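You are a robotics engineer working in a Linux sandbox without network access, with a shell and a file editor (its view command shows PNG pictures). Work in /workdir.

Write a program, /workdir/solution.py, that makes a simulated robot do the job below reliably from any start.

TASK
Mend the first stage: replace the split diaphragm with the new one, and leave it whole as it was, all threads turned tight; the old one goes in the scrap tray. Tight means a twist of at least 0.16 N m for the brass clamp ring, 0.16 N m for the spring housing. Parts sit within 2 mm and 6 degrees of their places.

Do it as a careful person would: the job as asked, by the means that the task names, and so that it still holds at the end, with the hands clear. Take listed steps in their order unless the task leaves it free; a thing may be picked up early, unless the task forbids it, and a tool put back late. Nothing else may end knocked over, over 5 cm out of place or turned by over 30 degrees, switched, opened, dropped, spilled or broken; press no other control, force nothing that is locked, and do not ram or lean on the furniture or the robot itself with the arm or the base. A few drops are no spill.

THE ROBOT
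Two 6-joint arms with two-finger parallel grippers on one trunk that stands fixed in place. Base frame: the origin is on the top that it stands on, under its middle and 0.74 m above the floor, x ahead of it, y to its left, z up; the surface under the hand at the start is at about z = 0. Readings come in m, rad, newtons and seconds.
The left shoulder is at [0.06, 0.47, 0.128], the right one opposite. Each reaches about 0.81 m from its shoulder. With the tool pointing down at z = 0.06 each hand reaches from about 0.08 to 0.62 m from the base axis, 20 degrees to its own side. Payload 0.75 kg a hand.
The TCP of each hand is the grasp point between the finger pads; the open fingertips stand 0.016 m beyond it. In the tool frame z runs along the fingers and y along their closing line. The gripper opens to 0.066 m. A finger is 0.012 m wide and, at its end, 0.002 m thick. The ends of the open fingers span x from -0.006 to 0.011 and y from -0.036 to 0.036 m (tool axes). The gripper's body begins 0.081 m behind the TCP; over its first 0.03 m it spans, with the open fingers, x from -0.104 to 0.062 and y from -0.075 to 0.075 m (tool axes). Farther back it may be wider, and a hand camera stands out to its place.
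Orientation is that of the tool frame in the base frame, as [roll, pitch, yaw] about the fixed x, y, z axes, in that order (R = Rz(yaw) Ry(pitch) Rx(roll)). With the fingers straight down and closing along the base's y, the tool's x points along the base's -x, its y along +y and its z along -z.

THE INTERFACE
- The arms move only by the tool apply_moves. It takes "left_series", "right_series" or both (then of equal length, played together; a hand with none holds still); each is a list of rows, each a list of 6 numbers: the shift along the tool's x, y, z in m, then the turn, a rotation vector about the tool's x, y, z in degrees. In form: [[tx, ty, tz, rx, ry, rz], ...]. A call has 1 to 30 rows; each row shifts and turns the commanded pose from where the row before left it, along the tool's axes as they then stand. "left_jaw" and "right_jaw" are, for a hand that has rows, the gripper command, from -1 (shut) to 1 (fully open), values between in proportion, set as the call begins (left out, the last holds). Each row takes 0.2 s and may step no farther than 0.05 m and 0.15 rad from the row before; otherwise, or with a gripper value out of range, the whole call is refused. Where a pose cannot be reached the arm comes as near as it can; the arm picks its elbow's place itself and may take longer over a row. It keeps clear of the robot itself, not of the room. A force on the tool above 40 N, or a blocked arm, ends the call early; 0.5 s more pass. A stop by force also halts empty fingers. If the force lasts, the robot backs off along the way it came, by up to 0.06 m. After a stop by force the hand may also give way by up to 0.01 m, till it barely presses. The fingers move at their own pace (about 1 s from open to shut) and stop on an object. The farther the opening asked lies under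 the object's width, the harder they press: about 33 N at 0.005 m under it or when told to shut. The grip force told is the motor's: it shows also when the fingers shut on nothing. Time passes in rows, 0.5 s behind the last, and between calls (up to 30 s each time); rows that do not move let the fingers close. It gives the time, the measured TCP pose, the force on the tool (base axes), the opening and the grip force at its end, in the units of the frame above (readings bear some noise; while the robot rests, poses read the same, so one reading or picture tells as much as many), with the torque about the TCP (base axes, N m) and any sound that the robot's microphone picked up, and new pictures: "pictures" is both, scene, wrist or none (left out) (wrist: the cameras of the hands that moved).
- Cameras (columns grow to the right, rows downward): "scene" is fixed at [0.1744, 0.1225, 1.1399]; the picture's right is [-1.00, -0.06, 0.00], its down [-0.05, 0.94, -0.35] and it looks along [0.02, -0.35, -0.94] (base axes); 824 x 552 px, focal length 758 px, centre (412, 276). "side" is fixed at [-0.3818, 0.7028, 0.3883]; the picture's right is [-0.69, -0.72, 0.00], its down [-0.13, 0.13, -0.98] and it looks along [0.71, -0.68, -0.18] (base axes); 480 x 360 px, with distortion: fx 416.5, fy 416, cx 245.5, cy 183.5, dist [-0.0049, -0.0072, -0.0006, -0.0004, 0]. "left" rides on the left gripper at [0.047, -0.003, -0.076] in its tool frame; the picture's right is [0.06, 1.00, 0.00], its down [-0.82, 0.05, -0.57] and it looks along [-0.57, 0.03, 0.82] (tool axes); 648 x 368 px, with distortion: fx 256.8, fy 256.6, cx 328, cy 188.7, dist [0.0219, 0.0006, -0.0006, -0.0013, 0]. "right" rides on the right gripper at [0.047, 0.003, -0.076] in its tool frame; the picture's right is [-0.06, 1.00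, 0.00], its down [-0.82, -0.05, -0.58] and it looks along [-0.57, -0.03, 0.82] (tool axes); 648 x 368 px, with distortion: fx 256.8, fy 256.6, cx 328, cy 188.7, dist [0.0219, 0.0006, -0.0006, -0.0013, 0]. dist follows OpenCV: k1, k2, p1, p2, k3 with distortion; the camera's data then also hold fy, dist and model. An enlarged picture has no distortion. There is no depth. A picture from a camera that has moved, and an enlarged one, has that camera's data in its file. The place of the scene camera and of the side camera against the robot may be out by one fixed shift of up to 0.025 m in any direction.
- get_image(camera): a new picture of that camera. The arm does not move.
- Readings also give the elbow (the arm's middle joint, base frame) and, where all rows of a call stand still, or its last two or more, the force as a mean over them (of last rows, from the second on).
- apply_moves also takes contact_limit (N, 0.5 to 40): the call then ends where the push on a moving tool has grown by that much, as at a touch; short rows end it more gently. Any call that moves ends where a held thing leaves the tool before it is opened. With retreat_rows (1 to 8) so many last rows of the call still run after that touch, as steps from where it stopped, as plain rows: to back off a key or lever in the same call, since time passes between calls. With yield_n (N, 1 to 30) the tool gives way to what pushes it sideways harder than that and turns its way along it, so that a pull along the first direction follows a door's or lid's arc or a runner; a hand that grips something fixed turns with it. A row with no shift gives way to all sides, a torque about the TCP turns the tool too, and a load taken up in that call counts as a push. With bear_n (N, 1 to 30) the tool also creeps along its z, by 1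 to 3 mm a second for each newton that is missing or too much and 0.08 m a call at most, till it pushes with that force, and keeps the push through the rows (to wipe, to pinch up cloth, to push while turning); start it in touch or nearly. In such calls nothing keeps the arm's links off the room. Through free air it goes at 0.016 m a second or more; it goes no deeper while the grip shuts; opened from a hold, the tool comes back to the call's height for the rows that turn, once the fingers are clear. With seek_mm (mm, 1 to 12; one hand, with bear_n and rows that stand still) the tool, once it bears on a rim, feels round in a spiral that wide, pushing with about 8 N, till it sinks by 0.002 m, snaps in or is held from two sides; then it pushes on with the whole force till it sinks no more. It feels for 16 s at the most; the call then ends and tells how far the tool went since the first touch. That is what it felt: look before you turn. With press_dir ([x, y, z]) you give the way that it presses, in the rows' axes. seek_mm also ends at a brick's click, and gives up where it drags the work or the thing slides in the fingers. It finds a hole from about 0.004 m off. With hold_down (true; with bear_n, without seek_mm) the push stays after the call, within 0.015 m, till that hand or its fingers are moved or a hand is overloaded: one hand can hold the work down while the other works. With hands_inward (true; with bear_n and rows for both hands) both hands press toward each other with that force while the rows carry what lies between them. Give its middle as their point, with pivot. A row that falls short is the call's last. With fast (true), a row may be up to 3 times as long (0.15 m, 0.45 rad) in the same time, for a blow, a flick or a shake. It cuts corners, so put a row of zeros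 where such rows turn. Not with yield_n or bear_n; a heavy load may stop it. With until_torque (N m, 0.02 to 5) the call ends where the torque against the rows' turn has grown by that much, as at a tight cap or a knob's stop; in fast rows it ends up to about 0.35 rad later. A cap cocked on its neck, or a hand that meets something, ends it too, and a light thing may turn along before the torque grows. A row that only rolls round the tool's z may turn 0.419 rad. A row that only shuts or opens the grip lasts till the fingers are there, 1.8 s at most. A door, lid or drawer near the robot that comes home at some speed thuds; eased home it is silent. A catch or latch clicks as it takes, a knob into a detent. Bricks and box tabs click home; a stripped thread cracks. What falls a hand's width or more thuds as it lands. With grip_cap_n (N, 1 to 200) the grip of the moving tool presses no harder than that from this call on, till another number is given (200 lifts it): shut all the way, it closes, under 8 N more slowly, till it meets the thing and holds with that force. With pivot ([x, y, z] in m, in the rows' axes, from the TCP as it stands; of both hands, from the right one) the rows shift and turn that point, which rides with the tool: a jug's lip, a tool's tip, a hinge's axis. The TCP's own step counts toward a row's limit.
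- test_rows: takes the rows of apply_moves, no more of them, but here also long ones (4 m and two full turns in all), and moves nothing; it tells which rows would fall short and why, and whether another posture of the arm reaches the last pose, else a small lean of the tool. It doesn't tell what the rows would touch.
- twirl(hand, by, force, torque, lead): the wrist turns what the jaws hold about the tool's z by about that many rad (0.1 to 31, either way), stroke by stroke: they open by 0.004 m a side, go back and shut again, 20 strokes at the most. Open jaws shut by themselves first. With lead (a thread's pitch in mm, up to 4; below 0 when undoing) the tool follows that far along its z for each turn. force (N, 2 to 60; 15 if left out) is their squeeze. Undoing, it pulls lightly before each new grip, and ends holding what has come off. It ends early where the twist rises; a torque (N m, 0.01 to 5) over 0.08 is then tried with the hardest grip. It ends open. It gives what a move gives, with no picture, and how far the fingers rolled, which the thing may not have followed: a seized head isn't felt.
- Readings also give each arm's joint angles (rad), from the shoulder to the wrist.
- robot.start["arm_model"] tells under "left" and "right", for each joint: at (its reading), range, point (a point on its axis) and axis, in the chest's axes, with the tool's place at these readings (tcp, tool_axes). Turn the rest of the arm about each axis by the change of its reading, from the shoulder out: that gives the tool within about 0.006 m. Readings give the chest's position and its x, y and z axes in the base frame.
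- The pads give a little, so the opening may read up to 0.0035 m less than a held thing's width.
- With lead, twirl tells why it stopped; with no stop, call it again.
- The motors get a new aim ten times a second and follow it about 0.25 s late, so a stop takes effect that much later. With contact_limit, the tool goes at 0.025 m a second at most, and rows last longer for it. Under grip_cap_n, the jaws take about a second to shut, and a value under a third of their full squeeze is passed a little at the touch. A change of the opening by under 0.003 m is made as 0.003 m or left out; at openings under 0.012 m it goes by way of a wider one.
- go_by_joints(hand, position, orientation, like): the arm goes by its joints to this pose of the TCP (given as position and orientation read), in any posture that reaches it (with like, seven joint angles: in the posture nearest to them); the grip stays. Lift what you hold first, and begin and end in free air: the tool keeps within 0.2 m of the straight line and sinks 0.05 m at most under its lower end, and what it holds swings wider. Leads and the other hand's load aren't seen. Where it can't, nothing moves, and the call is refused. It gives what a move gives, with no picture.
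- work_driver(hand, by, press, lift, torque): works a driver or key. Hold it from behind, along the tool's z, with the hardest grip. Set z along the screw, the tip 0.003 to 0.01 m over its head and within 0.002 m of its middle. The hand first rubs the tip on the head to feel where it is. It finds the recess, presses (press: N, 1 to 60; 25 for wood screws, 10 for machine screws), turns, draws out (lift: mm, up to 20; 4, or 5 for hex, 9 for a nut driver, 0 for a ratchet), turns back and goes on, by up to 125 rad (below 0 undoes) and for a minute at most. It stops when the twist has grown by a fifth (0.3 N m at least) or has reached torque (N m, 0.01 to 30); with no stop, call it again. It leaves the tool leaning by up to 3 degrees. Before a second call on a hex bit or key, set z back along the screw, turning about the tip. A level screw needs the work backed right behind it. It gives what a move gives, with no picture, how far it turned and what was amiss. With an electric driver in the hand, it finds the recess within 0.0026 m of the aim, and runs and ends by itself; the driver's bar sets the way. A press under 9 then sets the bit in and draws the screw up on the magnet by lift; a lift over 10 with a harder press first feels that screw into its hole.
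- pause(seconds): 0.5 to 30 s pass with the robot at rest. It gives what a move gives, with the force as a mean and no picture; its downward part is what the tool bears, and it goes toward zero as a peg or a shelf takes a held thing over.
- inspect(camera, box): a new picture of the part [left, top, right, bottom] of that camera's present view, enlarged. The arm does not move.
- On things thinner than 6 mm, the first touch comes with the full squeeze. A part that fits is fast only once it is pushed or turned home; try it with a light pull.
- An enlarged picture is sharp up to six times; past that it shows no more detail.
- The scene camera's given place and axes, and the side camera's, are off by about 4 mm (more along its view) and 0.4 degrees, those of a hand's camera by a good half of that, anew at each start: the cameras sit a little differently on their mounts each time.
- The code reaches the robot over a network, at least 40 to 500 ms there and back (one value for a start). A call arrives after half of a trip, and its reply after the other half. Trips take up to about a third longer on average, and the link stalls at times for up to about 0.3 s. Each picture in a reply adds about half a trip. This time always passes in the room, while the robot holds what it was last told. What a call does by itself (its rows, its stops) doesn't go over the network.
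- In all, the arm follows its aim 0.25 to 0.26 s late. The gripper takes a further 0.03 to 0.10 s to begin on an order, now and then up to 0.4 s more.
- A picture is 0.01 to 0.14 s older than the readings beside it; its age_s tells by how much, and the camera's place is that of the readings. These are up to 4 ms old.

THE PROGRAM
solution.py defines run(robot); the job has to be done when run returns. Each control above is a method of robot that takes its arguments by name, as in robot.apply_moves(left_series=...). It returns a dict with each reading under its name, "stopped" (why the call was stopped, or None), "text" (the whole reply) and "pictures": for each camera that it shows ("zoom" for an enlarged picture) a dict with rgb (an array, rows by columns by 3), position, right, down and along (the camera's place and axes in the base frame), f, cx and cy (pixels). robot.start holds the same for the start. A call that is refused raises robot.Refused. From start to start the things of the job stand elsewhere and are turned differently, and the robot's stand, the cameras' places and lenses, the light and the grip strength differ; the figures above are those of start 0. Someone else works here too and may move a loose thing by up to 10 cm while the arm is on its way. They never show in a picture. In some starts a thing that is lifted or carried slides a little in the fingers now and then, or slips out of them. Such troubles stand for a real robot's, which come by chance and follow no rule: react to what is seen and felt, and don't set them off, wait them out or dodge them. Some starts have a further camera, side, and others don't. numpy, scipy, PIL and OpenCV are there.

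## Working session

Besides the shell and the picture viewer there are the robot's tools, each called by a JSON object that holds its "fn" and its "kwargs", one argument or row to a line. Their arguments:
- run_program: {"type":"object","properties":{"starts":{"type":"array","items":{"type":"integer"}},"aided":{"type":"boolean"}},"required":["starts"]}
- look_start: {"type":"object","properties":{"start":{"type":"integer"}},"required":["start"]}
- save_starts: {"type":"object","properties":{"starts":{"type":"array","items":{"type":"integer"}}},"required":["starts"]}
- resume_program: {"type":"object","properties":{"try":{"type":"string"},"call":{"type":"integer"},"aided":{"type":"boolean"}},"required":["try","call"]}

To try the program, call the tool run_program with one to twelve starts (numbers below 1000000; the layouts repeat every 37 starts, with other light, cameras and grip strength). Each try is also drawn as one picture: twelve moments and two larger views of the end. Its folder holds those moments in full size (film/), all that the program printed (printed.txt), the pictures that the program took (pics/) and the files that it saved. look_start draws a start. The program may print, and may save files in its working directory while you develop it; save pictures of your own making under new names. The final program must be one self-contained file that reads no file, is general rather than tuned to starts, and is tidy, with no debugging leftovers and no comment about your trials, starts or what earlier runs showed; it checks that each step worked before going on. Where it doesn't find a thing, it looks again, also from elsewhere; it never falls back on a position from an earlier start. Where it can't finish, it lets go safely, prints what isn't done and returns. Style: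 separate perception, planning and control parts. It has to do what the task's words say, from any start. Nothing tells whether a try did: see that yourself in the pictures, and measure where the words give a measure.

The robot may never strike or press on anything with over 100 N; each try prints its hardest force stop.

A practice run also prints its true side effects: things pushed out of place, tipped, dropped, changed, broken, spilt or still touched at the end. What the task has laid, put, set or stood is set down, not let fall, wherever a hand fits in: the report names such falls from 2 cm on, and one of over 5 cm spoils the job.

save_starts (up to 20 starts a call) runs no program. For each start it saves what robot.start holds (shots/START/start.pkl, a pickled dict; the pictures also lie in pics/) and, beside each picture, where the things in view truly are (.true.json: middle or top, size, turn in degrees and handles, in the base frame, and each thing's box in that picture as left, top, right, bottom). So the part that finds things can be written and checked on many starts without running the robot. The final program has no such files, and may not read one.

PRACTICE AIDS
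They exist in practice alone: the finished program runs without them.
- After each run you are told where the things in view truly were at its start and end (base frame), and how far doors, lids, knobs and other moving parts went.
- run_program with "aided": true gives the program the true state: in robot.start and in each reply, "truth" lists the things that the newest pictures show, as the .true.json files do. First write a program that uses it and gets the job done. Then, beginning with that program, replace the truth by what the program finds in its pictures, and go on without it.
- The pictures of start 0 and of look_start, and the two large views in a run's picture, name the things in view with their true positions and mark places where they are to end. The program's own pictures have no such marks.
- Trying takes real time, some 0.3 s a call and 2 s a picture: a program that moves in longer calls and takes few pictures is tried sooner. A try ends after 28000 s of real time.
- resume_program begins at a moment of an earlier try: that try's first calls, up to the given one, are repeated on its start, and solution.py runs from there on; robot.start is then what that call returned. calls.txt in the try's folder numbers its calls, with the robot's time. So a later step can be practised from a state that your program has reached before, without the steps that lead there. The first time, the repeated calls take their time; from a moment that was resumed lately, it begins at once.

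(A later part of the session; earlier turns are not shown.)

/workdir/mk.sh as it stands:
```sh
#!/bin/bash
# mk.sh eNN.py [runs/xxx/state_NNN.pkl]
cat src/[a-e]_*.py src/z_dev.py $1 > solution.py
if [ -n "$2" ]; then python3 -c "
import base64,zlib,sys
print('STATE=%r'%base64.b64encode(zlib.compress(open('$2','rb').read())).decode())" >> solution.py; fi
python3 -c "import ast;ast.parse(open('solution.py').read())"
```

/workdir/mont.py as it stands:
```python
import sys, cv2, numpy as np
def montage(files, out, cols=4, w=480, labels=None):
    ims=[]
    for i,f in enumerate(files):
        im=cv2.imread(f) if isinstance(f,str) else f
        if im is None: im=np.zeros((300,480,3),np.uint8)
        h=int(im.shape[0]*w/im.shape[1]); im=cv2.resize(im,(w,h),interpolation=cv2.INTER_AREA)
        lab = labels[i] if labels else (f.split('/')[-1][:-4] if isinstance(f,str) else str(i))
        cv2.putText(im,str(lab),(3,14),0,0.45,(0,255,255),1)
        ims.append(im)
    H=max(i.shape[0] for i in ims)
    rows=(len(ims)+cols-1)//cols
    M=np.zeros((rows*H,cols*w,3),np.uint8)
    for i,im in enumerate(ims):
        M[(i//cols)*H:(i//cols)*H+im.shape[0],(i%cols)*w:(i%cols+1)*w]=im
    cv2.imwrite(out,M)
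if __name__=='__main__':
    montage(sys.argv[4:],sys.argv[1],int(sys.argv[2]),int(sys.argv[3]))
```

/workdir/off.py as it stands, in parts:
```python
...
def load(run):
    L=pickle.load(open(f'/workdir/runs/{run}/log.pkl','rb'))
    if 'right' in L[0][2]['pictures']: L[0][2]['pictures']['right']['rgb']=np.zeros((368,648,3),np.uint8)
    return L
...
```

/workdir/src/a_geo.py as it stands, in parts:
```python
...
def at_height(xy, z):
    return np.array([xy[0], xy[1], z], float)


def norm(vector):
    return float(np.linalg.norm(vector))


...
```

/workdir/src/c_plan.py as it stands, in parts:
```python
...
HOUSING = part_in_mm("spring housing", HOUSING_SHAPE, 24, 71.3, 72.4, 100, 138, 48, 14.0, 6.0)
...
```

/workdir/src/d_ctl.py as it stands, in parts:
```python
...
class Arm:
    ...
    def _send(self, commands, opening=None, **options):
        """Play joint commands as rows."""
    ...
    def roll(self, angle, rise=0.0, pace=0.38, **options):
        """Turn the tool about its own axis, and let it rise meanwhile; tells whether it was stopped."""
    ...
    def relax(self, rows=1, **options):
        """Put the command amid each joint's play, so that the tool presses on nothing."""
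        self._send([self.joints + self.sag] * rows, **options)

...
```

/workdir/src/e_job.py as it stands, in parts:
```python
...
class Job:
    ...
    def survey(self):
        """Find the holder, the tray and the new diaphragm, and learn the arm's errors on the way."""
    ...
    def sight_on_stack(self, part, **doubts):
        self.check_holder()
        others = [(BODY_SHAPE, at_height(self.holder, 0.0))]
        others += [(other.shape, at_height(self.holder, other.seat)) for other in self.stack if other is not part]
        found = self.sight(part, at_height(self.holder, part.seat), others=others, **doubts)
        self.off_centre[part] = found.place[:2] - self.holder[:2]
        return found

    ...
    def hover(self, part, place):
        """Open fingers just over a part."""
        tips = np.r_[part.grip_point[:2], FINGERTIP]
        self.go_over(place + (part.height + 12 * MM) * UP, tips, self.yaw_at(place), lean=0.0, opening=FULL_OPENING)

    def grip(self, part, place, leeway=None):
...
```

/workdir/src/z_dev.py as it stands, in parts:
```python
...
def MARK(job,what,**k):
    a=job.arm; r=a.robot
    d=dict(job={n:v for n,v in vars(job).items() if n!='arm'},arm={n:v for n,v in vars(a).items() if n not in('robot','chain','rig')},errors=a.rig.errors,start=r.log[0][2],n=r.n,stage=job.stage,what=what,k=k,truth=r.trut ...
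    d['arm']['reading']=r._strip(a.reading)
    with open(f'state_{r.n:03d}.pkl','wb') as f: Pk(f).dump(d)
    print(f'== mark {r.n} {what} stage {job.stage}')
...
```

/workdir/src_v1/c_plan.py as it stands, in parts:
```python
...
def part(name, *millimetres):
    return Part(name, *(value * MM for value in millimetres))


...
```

```bash
cd /workdir && grep -H "MOVED" runs/02[12]_*/out.txt | cut -c1-170 | head -30; grep -B6 -A6 "MOVED" runs/022_start9/out.txt | cut -c1-190 | head -60
```

```text
runs/021_start4/out.txt:!! #33 MOVED first stage body [0.268, -0.306, 0.045] -88.0 -> [0.265, -0.305, 0.045] -86.0
runs/022_start9/out.txt:!! #311 MOVED first stage body [0.283, -0.318, 0.045] -130.0 -> [0.281, -0.319, 0.045] -137.0
runs/022_start9/out.txt:!! #431 MOVED first stage body [0.281, -0.322, 0.045] -139.0 -> [0.281, -0.326, 0.045] -142.0
runs/022_start9/out.txt:!! #437 MOVED first stage body [0.281, -0.326, 0.045] -142.0 -> [0.28, -0.33, 0.045] -145.0
#305 regrip.grip.relax t=406 tips=[ 295.6 -326.    88.2] tilt=[-0.2  0.1] j6=-2.89 F=[4, 0, 0] Tz=0.03 w=38.2 
#306 insert.screw.roll t=412 p=[ 296.3 -327.1   83.5] tilt=[-0.5  0.1] j6=2.86 F=[5, 1, -1] Tz=0.05 w=38.2 
#307 screw.regrip.relax t=413 p=[ 295.9 -327.1   83.7] tilt=[-0.5  0.2] j6=2.87 F=[1, -1, -4] Tz=-0.01 w=50.2 
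#308 screw.regrip.roll t=417 tips=[ 295.5 -327.4   87.7] tilt=[-0.5  0.2] j6=-2.87 F=[2, 0, -3] Tz=-0.04 w=50.2 
  #309 fit screw.regrip.sight clamp ring d=[ 0.3 -0.3  0.3] at [ 296.6 -327.4   83.4] tilt=[ 0.1 -0.2] share=0.67 | brass [283, -318, 83] y45 t0 ; first [283, -318, 0] y-130 t0
#310 regrip.grip.relax t=419 tips=[ 295.4 -327.2   87.9] tilt=[-0.3  0.2] j6=-2.87 F=[1, 1, -2] Tz=0.0 w=37.8 
!! #311 MOVED first stage body [0.283, -0.318, 0.045] -130.0 -> [0.281, -0.319, 0.045] -137.0
#311 insert.screw.roll t=424 p=[ 294.2 -327.6   82.7] tilt=[-0.6  0.5] j6=1.83 F=[-1, 3, 0] Tz=-0.32 w=37.8 stopped in row 25 (right hand): the torque grew by the amount asked; the commanded
#312 insert.screw.roll t=425 p=[ 294.2 -327.6   82.7] tilt=[-0.6  0.5] j6=1.82 F=[-2, 2, 0] Tz=-0.29 w=37.8 
#313 insert.let_go.relax t=426 p=[ 294.2 -327.5   82.6] tilt=[-0.3  0.5] j6=1.81 F=[3, 3, 10] Tz=-0.24 w=37.8 
#314 insert.let_go.set_jaws t=427 p=[ 294.5 -327.7   82.2] tilt=[-0.2  0.4] j6=1.79 F=[4, 3, 3] Tz=-0.04 w=51.9 
#315 insert.let_go.lift t=428 tips=[ 294.3 -329.6  111.9] tilt=[0.  0.3] j6=1.79 F=[0, 0, -7] Tz=-0.04 w=51.9 
#316 put_on.insert.set_jaws t=429 tips=[ 294.4 -329.6  112.4] tilt=[-0.   0.3] j6=1.79 F=[-1, 0, -6] Tz=-0.07 w=65.9 
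--
#425 insert.screw.roll t=572 p=[ 293.7 -330.6   76. ] tilt=[-0.3 -0.1] j6=2.87 F=[2, 2, -2] Tz=0.1 w=47.9 
#426 screw.regrip.relax t=572 p=[ 293.8 -330.6   76.1] tilt=[-0.  -0.1] j6=2.86 F=[3, 2, -1] Tz=0.0 w=59.9 
#427 screw.regrip.roll t=576 tips=[ 292.8 -331.9   90.4] tilt=[-0.4  0.1] j6=-2.87 F=[4, 2, -1] Tz=0.02 w=59.9 
  #428 fit screw.regrip.sight spring housi d=[ 0.1 -0.3  0.4] at [ 293.8 -330.9   75.4] tilt=[-0.2  0.1] share=0.83 | spring [281, -322, 75] y11 t0 ; first [281, -322, 0] y-139 t0
#429 grip.approach.step t=578 tips=[ 292.6 -331.7   89.2] tilt=[-0.3 -0. ] j6=-2.88 F=[8, 4, 1] Tz=-0.03 w=59.9 
#430 regrip.grip.relax t=579 tips=[ 291.9 -331.    89. ] tilt=[-0.2  0. ] j6=-2.88 F=[2, 1, -3] Tz=-0.01 w=48.3 
!! #431 MOVED first stage body [0.281, -0.322, 0.045] -139.0 -> [0.281, -0.326, 0.045] -142.0
#431 insert.screw.roll t=586 p=[ 293.  -335.2   75. ] tilt=[-1.   0.2] j6=2.87 F=[0, -7, 0] Tz=0.0 w=48.3 
#432 screw.regrip.relax t=586 p=[ 292.4 -333.6   74.9] tilt=[-0.9  0.2] j6=2.88 F=[0, 0, -4] Tz=-0.05 w=60.2 
#433 screw.regrip.roll t=590 tips=[ 291.8 -336.1   90.2] tilt=[-0.9  0.2] j6=-2.88 F=[1, 0, -3] Tz=-0.02 w=60.2 
  #434 fit screw.regrip.sight spring housi d=[ 0.2 -0.3  0.3] at [ 293.2 -335.5   73.9] tilt=[-0.3  0.1] share=0.84 | spring [281, -326, 73] y42 t0 ; first [281, -326, 0] y-142 t0
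#435 grip.approach.step t=592 tips=[ 292.4 -335.1   88.3] tilt=[-0.6 -0.2] j6=-2.88 F=[6, 3, 2] Tz=-0.02 w=60.2 
#436 regrip.grip.relax t=593 tips=[ 292.3 -335.1   88.1] tilt=[-0.6 -0.2] j6=-2.88 F=[6, 4, 0] Tz=0.1 w=47.5 
!! #437 MOVED first stage body [0.281, -0.326, 0.045] -142.0 -> [0.28, -0.33, 0.045] -145.0
#437 insert.screw.roll t=599 p=[ 293.3 -337.1   73.8] tilt=[-1.  -0.3] j6=2.38 F=[-2, 1, 0] Tz=-0.31 w=47.7 stopped in row 28 (right hand): the torque grew by the amount asked; the commanded
#438 insert.screw.roll t=600 p=[ 293.2 -337.1   73.8] tilt=[-1.  -0.3] j6=2.37 F=[-2, -1, 0] Tz=-0.34 w=47.5 
#439 insert.let_go.relax t=601 p=[ 293.2 -337.2   73.7] tilt=[-1.  -0.2] j6=2.37 F=[4, 2, 8] Tz=0.03 w=47.5 
#440 insert.let_go.set_jaws t=602 p=[ 293.5 -335.9   73.2] tilt=[-0.6 -0.4] j6=2.37 F=[5, 3, 2] Tz=0.01 w=62.5 
#441 insert.let_go.lift t=604 tips=[ 292.  -335.2  156. ] tilt=[-0.2 -0.5] j6=2.37 F=[1, 0, -7] Tz=0.03 w=62.5 
#442 put_on.insert.set_jaws t=604 tips=[ 291.7 -335.   156.3] tilt=[-0.2 -0.5] j6=2.36 F=[1, 0, -6] Tz=-0.04 w=65.9 
```

View /workdir/runs/022_start13/film/11_574s.png

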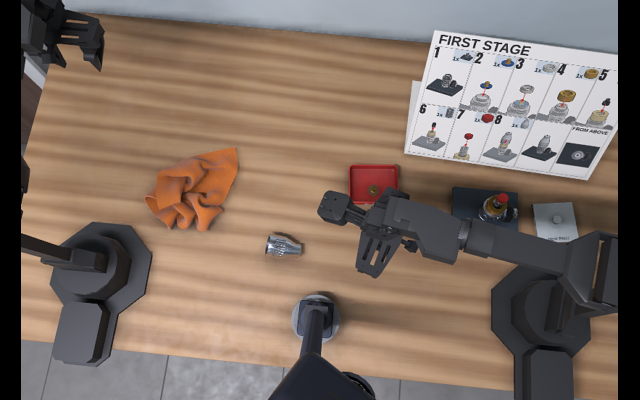

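```bash
cd /workdir && cat > hy.py <<'E'
from off import *
# holder motion by phase
for d in sorted(sum([glob.glob(f'runs/{a}*') for a in sys.argv[1:]],[])):
    L=pickle.load(open(d+'/log.pkl','rb')); last=None; first=None; out=[]
    for i,(n,k,r) in enumerate(L):
        t=[t for t in r.get('truth',[]) or [] if t['name']=='first stage body']
        if not t: continue
        t=t[0]; first=first or t
        if last and abs(t['yaw']-last['yaw'])>=2: out.append(f"#{i} {r['by'].split('.')[-2][:4]} {t['yaw']-last['yaw']:+.0f} T{r.get('right_torque',[0,0,0])[2]}")
        last=t
    if first: print(d[5:],f"total {last['yaw']-first['yaw']:+.0f} deg {norm(np.array(last['centre'])-first['centre'])*1e3:.0f}mm |",'; '.join(out),'| stops',[r['right_torque'][2] for n,k,r in L if r.get('stopped') and 'torque' in r['stopped']], 'loosen',[r['right_torque'][2] for n,k,r in L if n=='apply_moves' and r['by'].endswith('unscrew.roll') and len(k['right_series'])==6 and 'until_torque' not in k])
E
python3 hy.py 021 022
```

```text
021_start0 total -2 deg 3mm | #430 scre -2 T0.08 | stops [-0.14, -0.29] loosen [-0.26, -0.33]
021_start1 total +1 deg 4mm |  | stops [-0.24, -0.22] loosen [-0.25, -0.31]
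021_start2 total +2 deg 2mm |  | stops [] loosen [-0.21, -0.16]
021_start3 total +4 deg 6mm | #40 unsc +2 T-0.07; #44 unsc +2 T-0.04 | stops [-0.31, -0.38] loosen [-0.18, -0.25]
021_start4 total +4 deg 4mm | #33 unsc +2 T-0.1 | stops [] loosen [-0.27]
021_start5 total +0 deg 1mm |  | stops [-0.18, -0.28] loosen [-0.26, -0.24]
022_start10 total +0 deg 0mm |  | stops [] loosen [-0.24, -0.26]
022_start11 total +0 deg 0mm |  | stops [] loosen [-0.23, -0.25]
022_start12 total +1 deg 2mm |  | stops [] loosen [-0.33, -0.32]
022_start13 total +2 deg 6mm |  | stops [-0.35] loosen [-0.19, -0.2]
022_start14 total +2 deg 5mm |  | stops [-0.28, -0.18] loosen [-0.21, -0.23]
022_start15 total +3 deg 5mm |  | stops [-0.31] loosen [-0.25, -0.23]
022_start2 total +0 deg 0mm |  | stops [] loosen [-0.22, -0.26]
022_start4 total +1 deg 0mm |  | stops [] loosen [-0.18, -0.2]
022_start6 total +0 deg 1mm |  | stops [] loosen [-0.28, -0.36]
022_start7 total +0 deg 0mm |  | stops [] loosen [-0.14, -0.21]
022_start8 total -1 deg 2mm |  | stops [-0.3, -0.36] loosen [-0.27, -0.24]
022_start9 total -18 deg 15mm | #299 scre -2 T0.03; #311 scre -7 T-0.32; #431 scre -3 T0.0; #437 scre -3 T-0.31 | stops [-0.32, -0.31] loosen [-0.25, -0.2]
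```

```bash
cd /workdir && cat > e23.py <<'E'
def rel(r):
    t=r.truth; return (t['spring housing']['yaw']-t['first stage body']['yaw']+180)%360-180, t['first stage body']['yaw']
def sweep(r,arm,total,step,tag):
    out=[]
    for k in range(int(round(abs(total)/step))):
        arm.roll(np.sign(total)*step,pace=1.0); arm._send([arm.command])
        out.append(f"{arm.joints[5]:.2f}/{arm.reading['right_torque'][2]:+.2f}/{rel(r)[0]:.0f}")
        if abs(arm.reading['right_torque'][2])>0.45: break
    print('>>',tag,' '.join(out),'body',rel(r)[1])
def main(r):
    job=Job(r); r.job=job; job.stage=0; job.survey(); arm=job.arm; part=HOUSING
    job.hover(part, at_height(job.holder, part.seat))
    job.grip(part, at_height(job.sight_on_stack(part).place, part.seat))
    MARK(job,'gripped')
    print('>> start',rel(r),arm.joints[5])
    sweep(r,arm,-1.2,0.08,'loosen')
    sweep(r,arm,1.6,0.08,'tighten')
    sweep(r,arm,-1.6,0.16,'loosen')
    for pace,lim in((0.2,0.25),(0.05,0.25)):
        arm.roll(2.0 if pace>0.1 else 1.45,pace=pace,until_torque=lim); print('>> until',pace,lim,arm.reading['stopped'],arm.joints[5],arm.reading['right_torque'][2],rel(r))
        arm.relax(); print('>> relaxed',arm.joints[5],arm.reading['right_torque'][2],rel(r))
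        sweep(r,arm,-0.8,0.08,'loosen')
E
./mk.sh e23.py
```

```text
(no output)
```

{"fn": "run_program", "kwargs": {
  "starts": [0,9],
  "aided": true
}}

```text
start 0: the program ran to its end; ended at 134 s after 152 calls; force stops 0; side effects: reducer housing is still touched; picture: runs/023_start0/film.png
truly, at the start (base frame, m): first stage body middle [0.273, -0.318, 0.045], turned -115.0 degrees; new diaphragm middle [0.281, -0.492, 0.023], turned -112.0 degrees; spring housing middle [0.273, -0.318, 0.108], turned -115.0 degrees; reducer scrap top [0.303, -0.118, 0.004], turned -102.0 degrees; orange towel middle [0.248, 0.31, 0.019], its own corners [[0.218, 0.262, 0.003], [0.162, 0.346, 0.003], [0.197, 0.359, 0.04], [0.371, 0.225, 0.003]], 36% lying open; first stage leaflet middle [0.485, -0.27, 0.133], turned -87.0 degrees; new part board middle [0.278, -0.49, 0.009], turned -112.0 degrees
truly, at the end (base frame, m): first stage body middle [0.273, -0.318, 0.045], turned -115.0 degrees; new diaphragm middle [0.281, -0.492, 0.023], turned -112.0 degrees; spring housing middle [0.273, -0.318, 0.108], turned -60.0 degrees; reducer scrap top [0.303, -0.118, 0.004], turned -102.0 degrees; new part board middle [0.278, -0.49, 0.009], turned -112.0 degrees; first stage leaflet middle [0.485, -0.27, 0.133], turned -87.0 degrees; scrap tray middle [0.303, -0.118, 0.011], turned -102.0 degrees; orange towel middle [0.248, 0.31, 0.019], its own corners [[0.218, 0.262, 0.003], [0.162, 0.346, 0.003], [0.197, 0.359, 0.04], [0.371, 0.225, 0.003]], 36% lying open

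start 9: the program ran to its end; ended at 141 s after 157 calls; force stops 0; side effects: reducer housing is still touched; picture: runs/023_start9/film.png
truly, at the start (base frame, m): first stage body middle [0.283, -0.315, 0.045], turned -127.0 degrees; new diaphragm middle [0.312, -0.487, 0.023], turned -98.0 degrees; spring housing middle [0.283, -0.315, 0.108], turned -127.0 degrees; reducer scrap top [0.332, -0.103, 0.004], turned -80.0 degrees; first stage leaflet middle [0.503, -0.316, 0.133], turned -91.0 degrees; new part board middle [0.308, -0.487, 0.009], turned -98.0 degrees; orange towel middle [0.248, 0.31, 0.019], its own corners [[0.218, 0.262, 0.003], [0.162, 0.346, 0.003], [0.197, 0.359, 0.04], [0.371, 0.225, 0.003]], 36% lying open; scrap tray middle [0.332, -0.103, 0.011], turned -80.0 degrees
truly, at the end (base frame, m): first stage body middle [0.283, -0.315, 0.045], turned -127.0 degrees; new diaphragm middle [0.312, -0.487, 0.023], turned -98.0 degrees; spring housing middle [0.283, -0.315, 0.108], turned -76.0 degrees; reducer scrap top [0.332, -0.103, 0.004], turned -80.0 degrees; new part board middle [0.308, -0.487, 0.009], turned -98.0 degrees; first stage leaflet middle [0.503, -0.316, 0.133], turned -91.0 degrees; scrap tray middle [0.332, -0.103, 0.011], turned -80.0 degrees; orange towel middle [0.248, 0.31, 0.019], its own corners [[0.218, 0.262, 0.003], [0.162, 0.346, 0.003], [0.197, 0.359, 0.04], [0.371, 0.225, 0.003]], 36% lying open
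```

```bash
cd /workdir && grep -h ">>" runs/023_start*/out.txt
```

```text
>> start (0.0, -115.0) 0.019985665109201283
>> loosen -0.03/-0.30/1 -0.11/-0.36/2 -0.19/-0.37/7 -0.27/-0.28/11 -0.35/-0.22/16 -0.44/-0.20/21 -0.53/-0.10/26 -0.61/-0.07/31 -0.69/-0.11/35 -0.77/-0.11/40 -0.85/-0.08/44 -0.93/-0.06/49 -1.00/-0.09/53 -1.09/-0.09/58 -1.17/-0.05/63 body -115.0
>> tighten -1.10/+0.07/59 -1.02/+0.09/54 -0.94/+0.03/49 -0.86/+0.04/45 -0.78/+0.10/40 -0.70/+0.05/36 -0.62/+0.05/31 -0.55/+0.15/27 -0.47/+0.17/22 -0.40/+0.24/19 -0.33/+0.28/14 -0.25/+0.33/10 -0.17/+0.38/5 -0.08/+0.30/0 -0.04/+0.72/0 body -115.0
>> loosen -0.11/-0.28/2 -0.28/-0.21/12 -0.45/-0.17/21 -0.61/-0.04/30 -0.77/-0.11/40 -0.93/-0.04/49 -1.09/-0.06/58 -1.25/-0.08/67 -1.41/-0.08/76 -1.56/-0.13/85 body -115.0
>> until 0.2 0.25 None -0.05141886411523418 -0.2 (0.0, -115.0)
>> relaxed -0.05141886411523418 -0.11 (0.0, -115.0)
>> loosen -0.12/-0.30/3 -0.21/-0.30/7 -0.29/-0.24/12 -0.37/-0.18/17 -0.46/-0.11/22 -0.54/-0.09/26 -0.61/-0.10/30 -0.70/-0.08/36 -0.77/-0.12/39 -0.85/-0.13/44 body -115.0
>> until 0.05 0.25 None -0.24738245650179808 -0.19 (9.0, -115.0)
>> relaxed -0.24736695447779777 -0.14 (9.0, -115.0)
>> loosen -0.32/-0.21/14 -0.41/-0.17/18 -0.49/-0.12/23 -0.58/-0.05/28 -0.65/-0.08/32 -0.73/-0.03/37 -0.81/-0.04/41 -0.89/-0.11/46 -0.97/-0.05/50 -1.05/-0.11/55 body -115.0
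>> start (0.0, -127.0) 0.06300041034539813
>> loosen 0.01/-0.38/3 -0.08/-0.27/8 -0.16/-0.26/13 -0.25/-0.14/18 -0.33/-0.11/23 -0.41/-0.07/27 -0.49/-0.04/32 -0.58/-0.06/37 -0.65/-0.10/41 -0.73/-0.08/46 -0.82/-0.06/50 -0.88/-0.09/54 -0.97/-0.09/59 -1.05/-0.07/64 -1.13/-0.06/68 body -127.0
>> tighten -1.07/+0.09/65 -0.99/+0.11/60 -0.91/+0.08/56 -0.83/+0.12/51 -0.74/+0.09/46 -0.67/+0.13/42 -0.58/+0.06/37 -0.50/+0.03/33 -0.42/+0.07/28 -0.34/+0.05/24 -0.27/+0.18/19 -0.20/+0.24/15 -0.11/+0.21/11 -0.04/+0.31/7 0.04/+0.29/2 0.10/+0.57/0 body -127.0
>> loosen 0.00/-0.28/5 -0.16/-0.25/14 -0.33/-0.13/24 -0.49/-0.09/33 -0.65/-0.09/43 -0.81/-0.13/52 -0.97/-0.14/61 -1.13/-0.08/70 -1.29/-0.09/79 -1.46/-0.04/89 body -127.0
>> until 0.2 0.25 None 0.1366875511055432 -0.32 (1.0, -127.0)
>> relaxed 0.12521511185536915 -0.29 (1.0, -127.0)
>> loosen 0.05/-0.32/5 -0.03/-0.29/10 -0.11/-0.21/14 -0.20/-0.18/19 -0.28/-0.10/24 -0.37/-0.08/29 -0.44/-0.07/33 -0.52/+0.00/38 -0.61/-0.09/42 -0.69/-0.02/47 body -127.0
>> until 0.05 0.25 None 0.037586237368909974 -0.17 (5.0, -127.0)
>> relaxed 0.0324829762909424 -0.17 (5.0, -127.0)
>> loosen -0.04/-0.28/9 -0.12/-0.28/14 -0.21/-0.18/19 -0.29/-0.14/24 -0.37/-0.11/28 -0.46/-0.09/33 -0.54/-0.09/38 -0.62/-0.09/42 -0.70/-0.11/47 -0.78/-0.06/51 body -127.0
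```

```bash
cd /workdir
python3 - <<'E'
import pickle,glob,numpy as np
for d in sorted(glob.glob('runs/0*')):
    try: L=pickle.load(open(d+'/log.pkl','rb'))
    except Exception: continue
    first={};last={};when={}
    for i,e in enumerate(L):
        r=e[2]
        for t in r.get('truth',[]) or []:
            if t['name'] in('scrap tray','new part board','first stage leaflet','first stage body') or 'towel' in t['name']:
                c=np.array(t.get('centre',t.get('top')))
                if t['name'] in last and np.linalg.norm(c-last[t['name']])>0.008: print(d,i,e[0],r.get('by'),r.get('time_s'),t['name'],last[t['name']],c)
                last[t['name']]=c
E
```

```text
runs/007_start0 44 apply_moves None 85.8 first stage body [ 0.266 -0.319  0.045] [ 0.28  -0.339  0.047]
runs/007_start0 48 apply_moves None 90.5 first stage body [ 0.279 -0.339  0.045] [ 0.269 -0.348  0.045]
runs/010_start0 25 apply_moves None 131.4 first stage body [ 0.266 -0.32   0.045] [ 0.236 -0.327  0.045]
runs/010_start0 27 apply_moves None 134.8 first stage body [ 0.236 -0.327  0.045] [ 0.239 -0.281  0.045]
runs/010_start0 34 apply_moves None 147.1 first stage body [ 0.239 -0.281  0.045] [ 0.256 -0.268  0.045]
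runs/010_start0 68 apply_moves None 203.2 first stage body [ 0.256 -0.268  0.045] [ 0.25  -0.224  0.045]
runs/010_start0 68 apply_moves None 203.2 scrap tray [ 0.303 -0.118  0.011] [ 0.306 -0.107  0.011]
runs/010_start0 73 apply_moves None 210.2 first stage body [ 0.25  -0.224  0.045] [ 0.264 -0.264  0.045]
runs/015_start0 57 apply_moves None 76.6 first stage body [ 0.27  -0.319  0.045] [ 0.267 -0.322  0.101]
runs/015_start0 59 apply_moves None 77.5 first stage body [ 0.267 -0.322  0.101] [ 0.267 -0.321  0.115]
runs/015_start0 60 apply_moves None 82.0 first stage body [ 0.267 -0.321  0.115] [ 0.198 -0.074  0.056]
runs/015_start0 60 apply_moves None 82.0 scrap tray [ 0.303 -0.118  0.011] [ 0.311 -0.122  0.011]
runs/015_start0 69 apply_moves None 111.7 first stage body [ 0.199 -0.072  0.056] [ 0.191 -0.091  0.056]
runs/015_start0 70 apply_moves None 112.5 first stage body [ 0.191 -0.091  0.056] [ 0.197 -0.079  0.056]
runs/015_start0 221 apply_moves None 304.2 first stage body [ 0.193 -0.087  0.055] [ 0.198 -0.088  0.045]
runs/015_start0 222 apply_moves None 305.6 scrap tray [ 0.324 -0.132  0.012] [ 0.322 -0.13   0.024]
runs/015_start0 224 apply_moves None 307.1 scrap tray [ 0.322 -0.13   0.024] [ 0.323 -0.132  0.011]
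runs/015_start1 51 apply_moves None 70.5 first stage body [ 0.288 -0.35   0.046] [ 0.289 -0.352  0.105]
runs/015_start1 53 apply_moves None 71.4 first stage body [ 0.289 -0.352  0.105] [ 0.288 -0.352  0.115]
runs/015_start1 54 apply_moves None 76.0 first stage body [ 0.288 -0.352  0.115] [ 0.197 -0.078  0.056]
runs/015_start1 54 apply_moves None 76.0 scrap tray [ 0.319 -0.114  0.011] [ 0.329 -0.111  0.011]
runs/015_start1 63 apply_moves None 102.0 first stage body [ 0.197 -0.082  0.054] [ 0.188 -0.097  0.063]
runs/015_start1 64 apply_moves None 102.8 first stage body [ 0.188 -0.097  0.063] [ 0.197 -0.075  0.045]
runs/015_start1 64 apply_moves None 102.8 scrap tray [ 0.333 -0.106  0.011] [ 0.367 -0.107  0.011]
runs/015_start1 216 apply_moves None 284.7 scrap tray [ 0.369 -0.105  0.011] [ 0.398 -0.094  0.011]
runs/015_start1 216 apply_moves None 284.7 first stage leaflet [ 0.509 -0.289  0.133] [ 0.521 -0.291  0.133]
runs/015_start2 79 apply_moves None 111.3 first stage body [ 0.271 -0.313  0.045] [ 0.16  -0.248  0.046]
runs/015_start2 88 apply_moves None 132.9 first stage body [ 0.161 -0.248  0.045] [ 0.151 -0.249  0.054]
runs/015_start2 89 apply_moves None 134.7 first stage body [ 0.151 -0.249  0.054] [ 0.162 -0.251  0.046]
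runs/016_start2 69 apply_moves None 113.6 first stage body [ 0.275 -0.31   0.045] [ 0.293 -0.295  0.046]
runs/018_start2 4 apply_moves None 115.6 first stage body [ 0.276 -0.314  0.045] [ 0.301 -0.32   0.047]
```

```bash
cd /workdir && ls -d runs/*start4 ; for d in runs/*start4; do python3 - $d <<'E'
import pickle,sys,numpy as np
d=sys.argv[1]
try: L=pickle.load(open(d+'/log.pkl','rb'))
except Exception as e: print(d,'nolog'); sys.exit()
last={}
for i,e in enumerate(L):
    r=e[2]
    for t in r.get('truth',[]) or []:
        if t['name'] in('scrap tray','reducer scrap','new part board'):
            c=tuple(t.get('centre',t.get('top',[])))
            if last.get(t['name'])!=c: print(d,i,e[0],r.get('time_s'),r.get('right_position'),t['name'],c,t.get('yaw'))
            last[t['name']]=c
E
done 2>&1 | cut -c1-200 | head -30
```

```text
runs/011_start4
runs/012_start4
runs/021_start4
runs/022_start4
runs/011_start4 0 start 0.0 [0.2739, -0.4021, 0.3311] reducer scrap (0.315, -0.132, 0.004) -84.0
runs/011_start4 0 start 0.0 [0.2739, -0.4021, 0.3311] new part board (0.313, -0.533, 0.009) -112.0
runs/011_start4 0 start 0.0 [0.2739, -0.4021, 0.3311] scrap tray (0.315, -0.132, 0.011) -84.0
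runs/011_start4 33 apply_moves 50.7 [0.2742, -0.1903, 0.0465] reducer scrap (0.314, -0.133, 0.004) -85.0
runs/011_start4 33 apply_moves 50.7 [0.2742, -0.1903, 0.0465] scrap tray (0.314, -0.133, 0.011) -85.0
runs/011_start4 35 apply_moves 57.7 [0.2732, -0.1963, 0.0386] reducer scrap (0.311, -0.135, 0.004) -85.0
runs/011_start4 35 apply_moves 57.7 [0.2732, -0.1963, 0.0386] scrap tray (0.311, -0.135, 0.011) -85.0
runs/012_start4 0 start 0.0 [0.2739, -0.4021, 0.3311] reducer scrap (0.315, -0.132, 0.004) -84.0
runs/012_start4 0 start 0.0 [0.2739, -0.4021, 0.3311] new part board (0.313, -0.533, 0.009) -112.0
runs/012_start4 0 start 0.0 [0.2739, -0.4021, 0.3311] scrap tray (0.315, -0.132, 0.011) -84.0
runs/021_start4 0 start 0.0 [0.2739, -0.4021, 0.3311] reducer scrap (0.315, -0.132, 0.004) -84.0
runs/021_start4 0 start 0.0 [0.2739, -0.4021, 0.3311] new part board (0.313, -0.533, 0.009) -112.0
runs/021_start4 0 start 0.0 [0.2739, -0.4021, 0.3311] scrap tray (0.315, -0.132, 0.011) -84.0
runs/022_start4 0 start 0.0 [0.2739, -0.4021, 0.3311] reducer scrap (0.315, -0.132, 0.004) -84.0
runs/022_start4 0 start 0.0 [0.2739, -0.4021, 0.3311] new part board (0.313, -0.533, 0.009) -112.0
runs/022_start4 0 start 0.0 [0.2739, -0.4021, 0.3311] scrap tray (0.315, -0.132, 0.011) -84.0
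```

```bash
cd /workdir && for d in runs/022_start{2,4,6,7,8,9,10,11,12,13,14,15} runs/021_start{0,1,3,5}; do echo -n "${d#runs/} "; grep -o "calibrate.*share=[0-9.]*" $d/out.txt | sed 's/.*share=//' | tr '\n' ' '; grep "rectangle" $d/out.txt | awk '{print $NF}' | tr '\n' ' '; echo -n " holder n min: "; grep -o " n=[0-9]*" $d/out.txt | cut -c4- | sort -n | head -3 | tr '\n' ' '; echo; done; cat fitstat.py; python3 fitstat.py 021 022 | cut -c1-200
```

```text
022_start2 1.45 1.45 1.22 1.12 1.08 1.05 1.19 1.80  holder n min: 62 75 80 
022_start4 1.22 1.37 1.18 1.13 1.10 1.03 1.24 1.80  holder n min: 76 79 80 
022_start6 1.40 1.40 1.18 1.10 1.09 1.07 1.29 1.83  holder n min: 69 81 82 
022_start7 1.45 1.45 1.22 1.09 1.08 1.06 1.14 1.84  holder n min: 75 81 82 
022_start8 0.87 0.85 1.10 0.97 0.98 0.96 1.02 1.77  holder n min: 48 50 52 
022_start9 0.99 0.98 0.96 0.82 0.86 0.89 1.05 1.73  holder n min: 41 46 49 
022_start10 1.35 1.41 1.20 1.07 1.05 0.96 1.09 1.78  holder n min: 71 75 78 
022_start11 1.39 1.45 1.23 1.11 1.09 1.07 1.17 1.82  holder n min: 79 80 87 
022_start12 1.38 1.40 1.03 0.96 0.92 0.96 1.17 1.79  holder n min: 72 74 75 
022_start13 1.35 1.45 1.23 1.10 1.06 1.06 1.11 1.77  holder n min: 49 56 58 
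022_start14 1.01 1.02 0.64 1.02 1.01 0.94 1.04 1.78  holder n min: 60 61 61 
022_start15 1.45 1.45 1.21 1.10 1.08 1.05 1.13 1.77  holder n min: 60 62 65 
021_start0 1.42 1.42 1.20 1.09 1.07 1.05 1.09 1.79  holder n min: 46 52 56 
021_start1 1.45 1.45 1.22 1.10 1.08 1.06 1.17 1.76  holder n min: 57 62 64 
021_start3 1.44 1.45 1.22 1.14 1.11 1.07 1.38 1.79  holder n min: 54 61 62 
021_start5 1.13 1.04 1.14 1.03 1.05 1.03 1.09 1.77  holder n min: 50 56 58 
import pickle,glob,sys,numpy as np,collections
np.set_printoptions(precision=1,suppress=True,linewidth=200)
G=collections.defaultdict(list)
for d in sorted(sum([glob.glob(f'runs/{a}*') for a in sys.argv[1:]],[])):
    for f in pickle.load(open(d+'/fits.pkl','rb')):
        G[(f['by'].split('.sight')[0].split('.')[-1]+('/H' if 'in_hand' in f['by'] else '/S' if 'on_stack' in f['by'] else '/T'),f['part'][:10])].append(np.r_[(f['place']-f['guess'])*1e3,np.degrees(f['tilt']),f['share']*100])
for k in sorted(G):
    a=np.array(G[k]); print(k[0].ljust(11),k[1].ljust(11),len(a),'mean',a.mean(0),'sd',a.std(0),'min share',a[:,5].min().round())
insert/H    clamp ring  9 mean [-0.2 -0.2  1.2  0.7 -0.3 74.3] sd [0.6 0.4 0.8 0.4 0.3 4.2] min share 65.0
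insert/H    new diaphr  11 mean [-0.  -0.   1.  -0.5 -0.  71.6] sd [0.5 0.3 0.7 0.5 0.3 3.7] min share 66.0
insert/H    spring hou  7 mean [ 0.1 -0.1  0.4  0.8 -0.8 79. ] sd [0.8 0.4 0.8 0.2 0.5 4.2] min share 71.0
insert/H    spring pad  9 mean [ 0.1 -0.2  0.8  0.6 -0.4 72.8] sd [0.2 0.1 1.2 0.4 0.5 8.2] min share 50.0
insert/H    spring wit  8 mean [-0.3 -0.2  1.2 -0.1  0.6 72.6] sd [0.6 0.5 1.  0.2 0.5 2.7] min share 69.0
insert/H    thrust rin  10 mean [ 0.2 -0.   0.9  0.5  0.1 64.4] sd [0.3 0.3 0.7 0.4 0.3 7.2] min share 52.0
insert/S    clamp ring  9 mean [-0.1  0.1 -0.   0.4  0.2 75.1] sd [0.1 0.2 0.3 0.1 0.3 4.9] min share 63.0
insert/S    new diaphr  10 mean [ 0.2  0.1  0.   0.3 -0.2 87. ] sd [0.4 0.3 0.3 0.2 0.2 4.3] min share 78.0
insert/S    spring hou  7 mean [-0.2 -0.6  0.6 -0.4  0.3 91.5] sd [0.3 0.2 0.2 0.2 0.4 2.7] min share 87.0
insert/S    spring pad  8 mean [ 0.5  0.3  0.2  0.  -0.  73. ] sd [0.8 0.4 0.2 0.1 0.1 4.5] min share 63.0
insert/S    spring wit  8 mean [ 0.9  0.7  0.1 -0.6  0.8 73.9] sd [0.8 0.6 0.2 0.4 0.5 4.9] min share 65.0
insert/S    thrust rin  9 mean [ 0.2  0.2  0.2  0.3 -0.3 72.4] sd [0.5 0.4 0.3 0.8 0.9 3.1] min share 67.0
pick/H      clamp ring  9 mean [-0.2 -0.2  0.4 -0.3  0.2 78.6] sd [0.2 0.5 0.2 0.2 0.2 3.8] min share 74.0
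pick/H      new diaphr  5 mean [-0.2 -0.1  0.5  0.1  0.1 75.2] sd [0.3 0.1 0.2 0.1 0.2 3.8] min share 71.0
pick/H      split diap  5 mean [ 0.1 -0.1  0.4 -0.2  0.1 67. ] sd [0.3 0.3 0.2 0.2 0.1 4.3] min share 61.0
pick/H      spring hou  10 mean [-0.3 -0.3  0.5  0.  -0.1 80.6] sd [0.3 0.3 0.5 0.2 0.1 3.4] min share 76.0
pick/H      spring pad  9 mean [ 0.1 -0.1  0.3  0.1  0.  73.5] sd [0.3 0.3 0.4 0.5 0.4 6.3] min share 61.0
pick/H      spring wit  9 mean [-0.5 -0.2  0.4 -0.3  0.5 73.1] sd [0.2 0.6 0.3 0.2 0.3 1.6] min share 71.0
pick/H      thrust rin  10 mean [-0.2 -0.2  0.5 -0.   0.1 72.5] sd [ 0.5  0.3  0.3  0.2  0.2 12.3] min share 52.0
pick/S      clamp ring  17 mean [-0.2 -0.1 -0.2 -0.   0.1 80.1] sd [0.1 0.1 0.2 0.1 0.1 3.1] min share 74.0
pick/S      split diap  17 mean [-0.1 -0.2 -0.   0.  -0.  88.3] sd [0.4 0.3 0.2 0.1 0.1 2.7] min share 82.0
pick/S      spring hou  18 mean [-0.   0.1  0.3  0.1 -0.1 95.1] sd [0.1 0.1 0.2 0.  0.1 1.7] min share 93.0
pick/S      spring pad  17 mean [-0.1 -0.2  0.2  0.1 -0.  73.8] sd [0.2 0.2 0.2 0.3 0.1 5. ] min share 62.0
pick/S      spring wit  17 mean [-0.1 -0.1 -0.  -0.2  0.2 74.9] sd [0.1 0.1 0.2 0.1 0.1 4.2] min share 68.0
pick/S      thrust rin  17 mean [-0.2 -0.3  0.  -0.   0.1 71.8] sd [0.3 0.3 0.2 0.  0.1 3.9] min share 64.0
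pick/T      clamp ring  9 mean [ 0.3 -0.1 -0.2 -0.1 -0.1 79.3] sd [0.4 0.7 0.3 0.1 0.1 3.4] min share 74.0
pick/T      new diaphr  11 mean [-1.1  1.8 -0.2  0.1  0.  84.2] sd [1.5 1.  0.2 0.2 0.1 2.3] min share 80.0
pick/T      spring hou  8 mean [ 0.2 -0.4  0.1  0.1 -0.1 92.6] sd [0.6 0.4 0.2 0.  0.1 3.4] min share 88.0
pick/T      spring pad  9 mean [ 0.   0.2  0.1 -0.  -0.1 71.5] sd [0.4 0.3 0.1 0.1 0.1 7.1] min share 64.0
pick/T      spring wit  8 mean [-0.1  0.3 -0.3 -0.2  0.  80.5] sd [0.3 0.4 0.3 0.1 0.1 3. ] min share 74.0
pick/T      thrust rin  10 mean [ 0.  -0.1 -0.1 -0.1 -0.  79.2] sd [0.8 0.5 0.1 0.1 0.1 3.2] min share 74.0
regrip/T    clamp ring  53 mean [-0.1 -0.1  0.   0.1 -0.  79.5] sd [0.4 0.5 0.3 0.1 0.1 7.1] min share 64.0
regrip/T    spring hou  62 mean [-0.2 -0.   0.5 -0.   0.2 81.5] sd [0.6 0.6 0.2 0.1 0.1 2.5] min share 76.0
set_down/H  clamp ring  17 mean [-0.  -0.4  1.4 -1.3 -0.  74.6] sd [0.3 0.5 0.9 0.6 0.5 3.9] min share 65.0
set_down/H  split diap  17 mean [-0.  -0.   1.2 -0.3  0.2 72.2] sd [0.3 0.4 0.5 0.4 0.4 4.3] min share 66.0
set_down/H  spring hou  18 mean [ 0.1 -0.3  1.2 -0.7 -0.3 81.7] sd [ 0.5  1.1  0.4  0.5  0.3 12.6] min share 30.0
set_down/H  spring pad  17 mean [ 0.   0.1  1.  -0.2 -0.1 77.9] sd [0.4 0.2 0.5 0.6 0.5 5.1] min share 69.0
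set_down/H  spring wit  17 mean [-0.3 -0.4  1.2 -1.   0.2 75.5] sd [0.5 0.3 0.8 0.4 0.4 3.7] min share 70.0
set_down/H  thrust rin  17 mean [-0.  -0.1  1.4 -0.2 -0.1 77.2] sd [0.5 0.5 0.5 0.4 0.7 3.5] min share 73.0
set_down/T  clamp ring  17 mean [ 0.4  0.1 -0.3 -0.1 -0.  79.8] sd [0.5 0.6 0.3 0.1 0.1 4.5] min share 70.0
set_down/T  split diap  17 mean [ 0.1  0.1  0.   0.1 -0.1 89.3] sd [0.6 0.5 0.3 0.1 0.1 1.3] min share 86.0
set_down/T  spring hou  17 mean [ 0.1 -0.2  0.2  0.  -0.1 93.7] sd [0.5 0.4 0.2 0.1 0.1 2.2] min share 90.0
set_down/T  spring pad  17 mean [ 0.1  0.1  0.   0.  -0.  71.1] sd [0.4 0.4 0.3 0.1 0.1 7.4] min share 59.0
set_down/T  spring wit  17 mean [ 0.2  0.6 -0.4 -0.2  0.1 77. ] sd [0.5 0.6 0.2 0.1 0.1 6.1] min share 64.0
set_down/T  thrust rin  17 mean [ 0.1 -0.  -0.2 -0.1  0.  77.8] sd [0.7 0.5 0.2 0.1 0.1 2.4] min share 72.0
```

```bash
cd /workdir && cat > fin.py <<'E'
from off import *
# last known offsets of the parts from the body (truth, mm) and by the fits
N=['new diaphragm','white thrust ring','brass clamp ring','black spring pad','main spring','red spring guide','spring housing']
for d in sorted(sum([glob.glob(f'runs/{a}*') for a in sys.argv[1:]],[])):
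    L=pickle.load(open(d+'/log.pkl','rb')); last={}; body=None
    for i,(n,k,r) in enumerate(L):
        tr={t['name']:t for t in r.get('truth',[]) or []}
        body=tr.get('first stage body',body)
        for m in N:
            if m in tr and body: last[m]=(i,np.round((np.array(tr[m]['centre'][:2])-body['centre'][:2])*1e3).astype(int),round(tr[m]['foot_top_z'][0]*1e3),tr[m]['tilt'])
    if len(L)>330: print(d[5:],len(L),' '.join(f"{m.split()[1][:4]}#{v[0]}({v[1][0]},{v[1][1]},{v[2]},t{v[3]})" for m,v in last.items()))
E
python3 fin.py 021 022; grep -h "insert.sight_on_stack" runs/022_start{13,8,9,14}/out.txt | cut -c36-190
```

```text
021_start0 445 diap#444(1,0,85,t0) hous#444(0,0,72,t0) thru#442(1,0,88,t0) clam#442(0,0,82,t0) spri#442(1,0,94,t0) spri#381(1,1,102,t0) spri#381(1,1,124,t0)
021_start1 450 diap#449(1,0,85,t0) hous#449(0,0,72,t0) thru#447(1,0,88,t0) clam#447(0,0,82,t0) spri#402(2,0,94,t0) spri#389(2,0,101,t0) spri#389(2,0,124,t0)
021_start3 453 diap#452(0,1,85,t0) hous#452(0,0,72,t0) thru#450(0,0,88,t0) clam#450(0,0,82,t0) spri#450(1,1,94,t0) spri#387(2,1,101,t0) spri#387(2,1,124,t0)
021_start5 456 diap#455(0,0,85,t0) hous#455(0,0,72,t0) thru#453(0,0,88,t0) clam#453(0,0,82,t0) spri#453(-1,0,94,t0) spri#453(-1,-1,102,t0) spri#406(-1,-1,124,t0)
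022_start13 411 diap#410(1,0,85,t0) hous#410(-120,433,-15,t105) thru#397(1,0,88,t0) clam#397(0,0,82,t0) spri#397(1,1,93,t1) spri#397(2,1,101,t1) spri#397(2,2,124,t1)
022_start14 457 diap#456(0,1,85,t0) hous#456(0,0,72,t0) thru#421(1,0,88,t0) clam#421(0,0,82,t0) spri#401(1,1,93,t2) spri#392(2,2,101,t2) spri#392(2,2,124,t2)
022_start15 347 diap#346(1,1,85,t0) hous#346(-54,236,0,t0) thru#346(1,1,88,t1) clam#346(0,0,82,t0) spri#346(2,1,96,t1) spri#301(-146,45,0,t0) spri#95(-149,46,23,t0)
022_start8 452 diap#451(0,0,85,t0) hous#451(0,0,72,t0) thru#405(0,0,88,t0) clam#405(0,0,82,t0) spri#405(1,0,94,t0) spri#377(2,1,101,t0) spri#377(2,1,124,t0)
022_start9 445 diap#444(1,0,85,t0) hous#444(0,0,72,t0) thru#415(1,0,88,t0) clam#415(0,0,82,t0) spri#415(1,1,94,t0) spri#415(2,1,101,t0) spri#394(2,1,124,t0)
ght new diaphrag d=[0.4 0.6 0.4] at [ 281.  -356.2   85.4] tilt=[ 0.7 -0.2] share=0.87 | new [267, -348, 85] y36 t0 ; first [267, -349, 0] y-90 t0
ght thrust ring d=[0.3 0.4 0.2] at [ 280.6 -356.5   88.2] tilt=[-0.1  0.2] share=0.74 | white [267, -348, 88] y-92 t0 ; first [267, -349, 0] y-90 t0
ght clamp ring d=[-0.1 -0.2  0.1] at [ 276.7 -357.4   82.1] tilt=[ 0.6 -0. ] share=0.63 | brass [263, -349, 82] y2 t0 ; first [263, -349, 0] y-90 t0
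ght spring pad d=[1.1 0.5 0.1] at [ 277.8 -356.8   94.1] tilt=[ 0. -0.] share=0.76 | black [264, -349, 94] y-89 t0 ; first [263, -349, 0] y-90 t0
ght spring with  d=[ 1.2  1.4 -0. ] at [ 278.2 -356.3  102. ] tilt=[-0.9  1.6] share=0.79 | main [265, -348, 101] y-90 t1 ; red [265, -347, 124] y-90 t1 ; 
ght new diaphrag d=[0.4 0.5 0.6] at [ 281.1 -311.4   85.6] tilt=[ 0.7 -0.7] share=0.86 | new [274, -300, 85] y7 t0 ; first [273, -301, 0] y-79 t0
ght thrust ring d=[0.1 0.4 0.1] at [ 280.7 -311.9   88.1] tilt=[0.  0.1] share=0.76 | white [273, -300, 88] y-80 t0 ; first [273, -301, 0] y-79 t0
ght clamp ring d=[-0.2  0.6  0.6] at [ 280.5 -312.8   82.6] tilt=[0.5 0.1] share=0.77 | brass [273, -302, 82] y-164 t0 ; first [273, -302, 0] y-80 t0
ght spring pad d=[1.  0.7 0.2] at [ 281.4 -312.8   94.2] tilt=[ 0.1 -0.1] share=0.72 | black [274, -302, 94] y-78 t0 ; first [273, -302, 0] y-80 t0
ght spring with  d=[1.4 0.8 0.3] at [ 281.7 -313.   102.3] tilt=[-0.4  0.7] share=0.77 | main [275, -301, 101] y-78 t0 ; red [275, -301, 124] y-78 t0 ; fir
ght spring housi d=[-0.7 -0.7  0.6] at [ 279.  -314.9   73. ] tilt=[-0.3  0.7] share=0.87 | spring [272, -303, 72] y107 t0 ; first [272, -303, 0] y-80 t0
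ght new diaphrag d=[-0.5 -0.1 -0.2] at [ 295.8 -323.4   84.8] tilt=[ 0.1 -0. ] share=0.90 | new [283, -315, 85] y25 t0 ; first [283, -315, 0] y-127 t0
ght thrust ring d=[-0.6  0.2  0.4] at [ 295.6 -323.1   88.4] tilt=[-0.1  0.3] share=0.76 | white [283, -315, 88] y-127 t0 ; first [283, -315, 0] y-127 t0
ght clamp ring d=[-0.1 -0.1 -0.1] at [ 294.6 -327.7   81.9] tilt=[0.3 0.2] share=0.75 | brass [281, -319, 82] y137 t0 ; first [281, -319, 0] y-137 t0
ght spring pad d=[0.7 0.6 0. ] at [ 294.9 -326.6   94. ] tilt=[0. 0.] share=0.79 | black [282, -318, 94] y-127 t0 ; first [281, -319, 0] y-137 t0
ght spring with  d=[ 1.   1.2 -0.1] at [ 295.4 -326.6  101.9] tilt=[-0.4  0.4] share=0.77 | main [283, -318, 101] y-127 t0 ; red [283, -318, 124] y-126 t0 
ght spring housi d=[-0.1 -0.4  0.2] at [ 293.2 -338.9   72.6] tilt=[-0.2 -0. ] share=0.90 | spring [280, -330, 72] y104 t0 ; first [280, -330, 0] y-145 t0
ght new diaphrag d=[0.2 0.3 0.1] at [ 277.2 -303.8   85.1] tilt=[ 0.3 -0.2] share=0.82 | new [284, -302, 85] y55 t0 ; first [283, -302, 0] y-73 t0
ght thrust ring d=[ 0.  -0.7  0.1] at [ 276.9 -304.7   88.1] tilt=[-0.1  0.1] share=0.67 | white [283, -303, 88] y-71 t0 ; first [283, -302, 0] y-73 t0
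ght clamp ring d=[-0.   0.  -0.2] at [ 274.6 -304.    81.8] tilt=[0.1 0.9] share=0.76 | brass [281, -302, 82] y-164 t0 ; first [281, -302, 0] y-71 t0
ght spring pad d=[ 0.6  0.6 -0.1] at [ 275.3 -303.4   93.9] tilt=[-0.1 -0.1] share=0.73 | black [282, -301, 94] y-72 t0 ; first [281, -302, 0] y-71 t0
ght spring with  d=[ 1.   1.2 -0. ] at [ 275.8 -302.6  102. ] tilt=[-1.4  1.7] share=0.77 | main [283, -300, 101] y-75 t2 ; red [283, -300, 124] y-75 t2 ; 
ght spring housi d=[-0.4 -0.3  0.5] at [ 272.1 -305.4   72.9] tilt=[-0.3  0.8] share=0.94 | spring [279, -303, 72] y167 t0 ; first [279, -303, 0] y-71 t0
```

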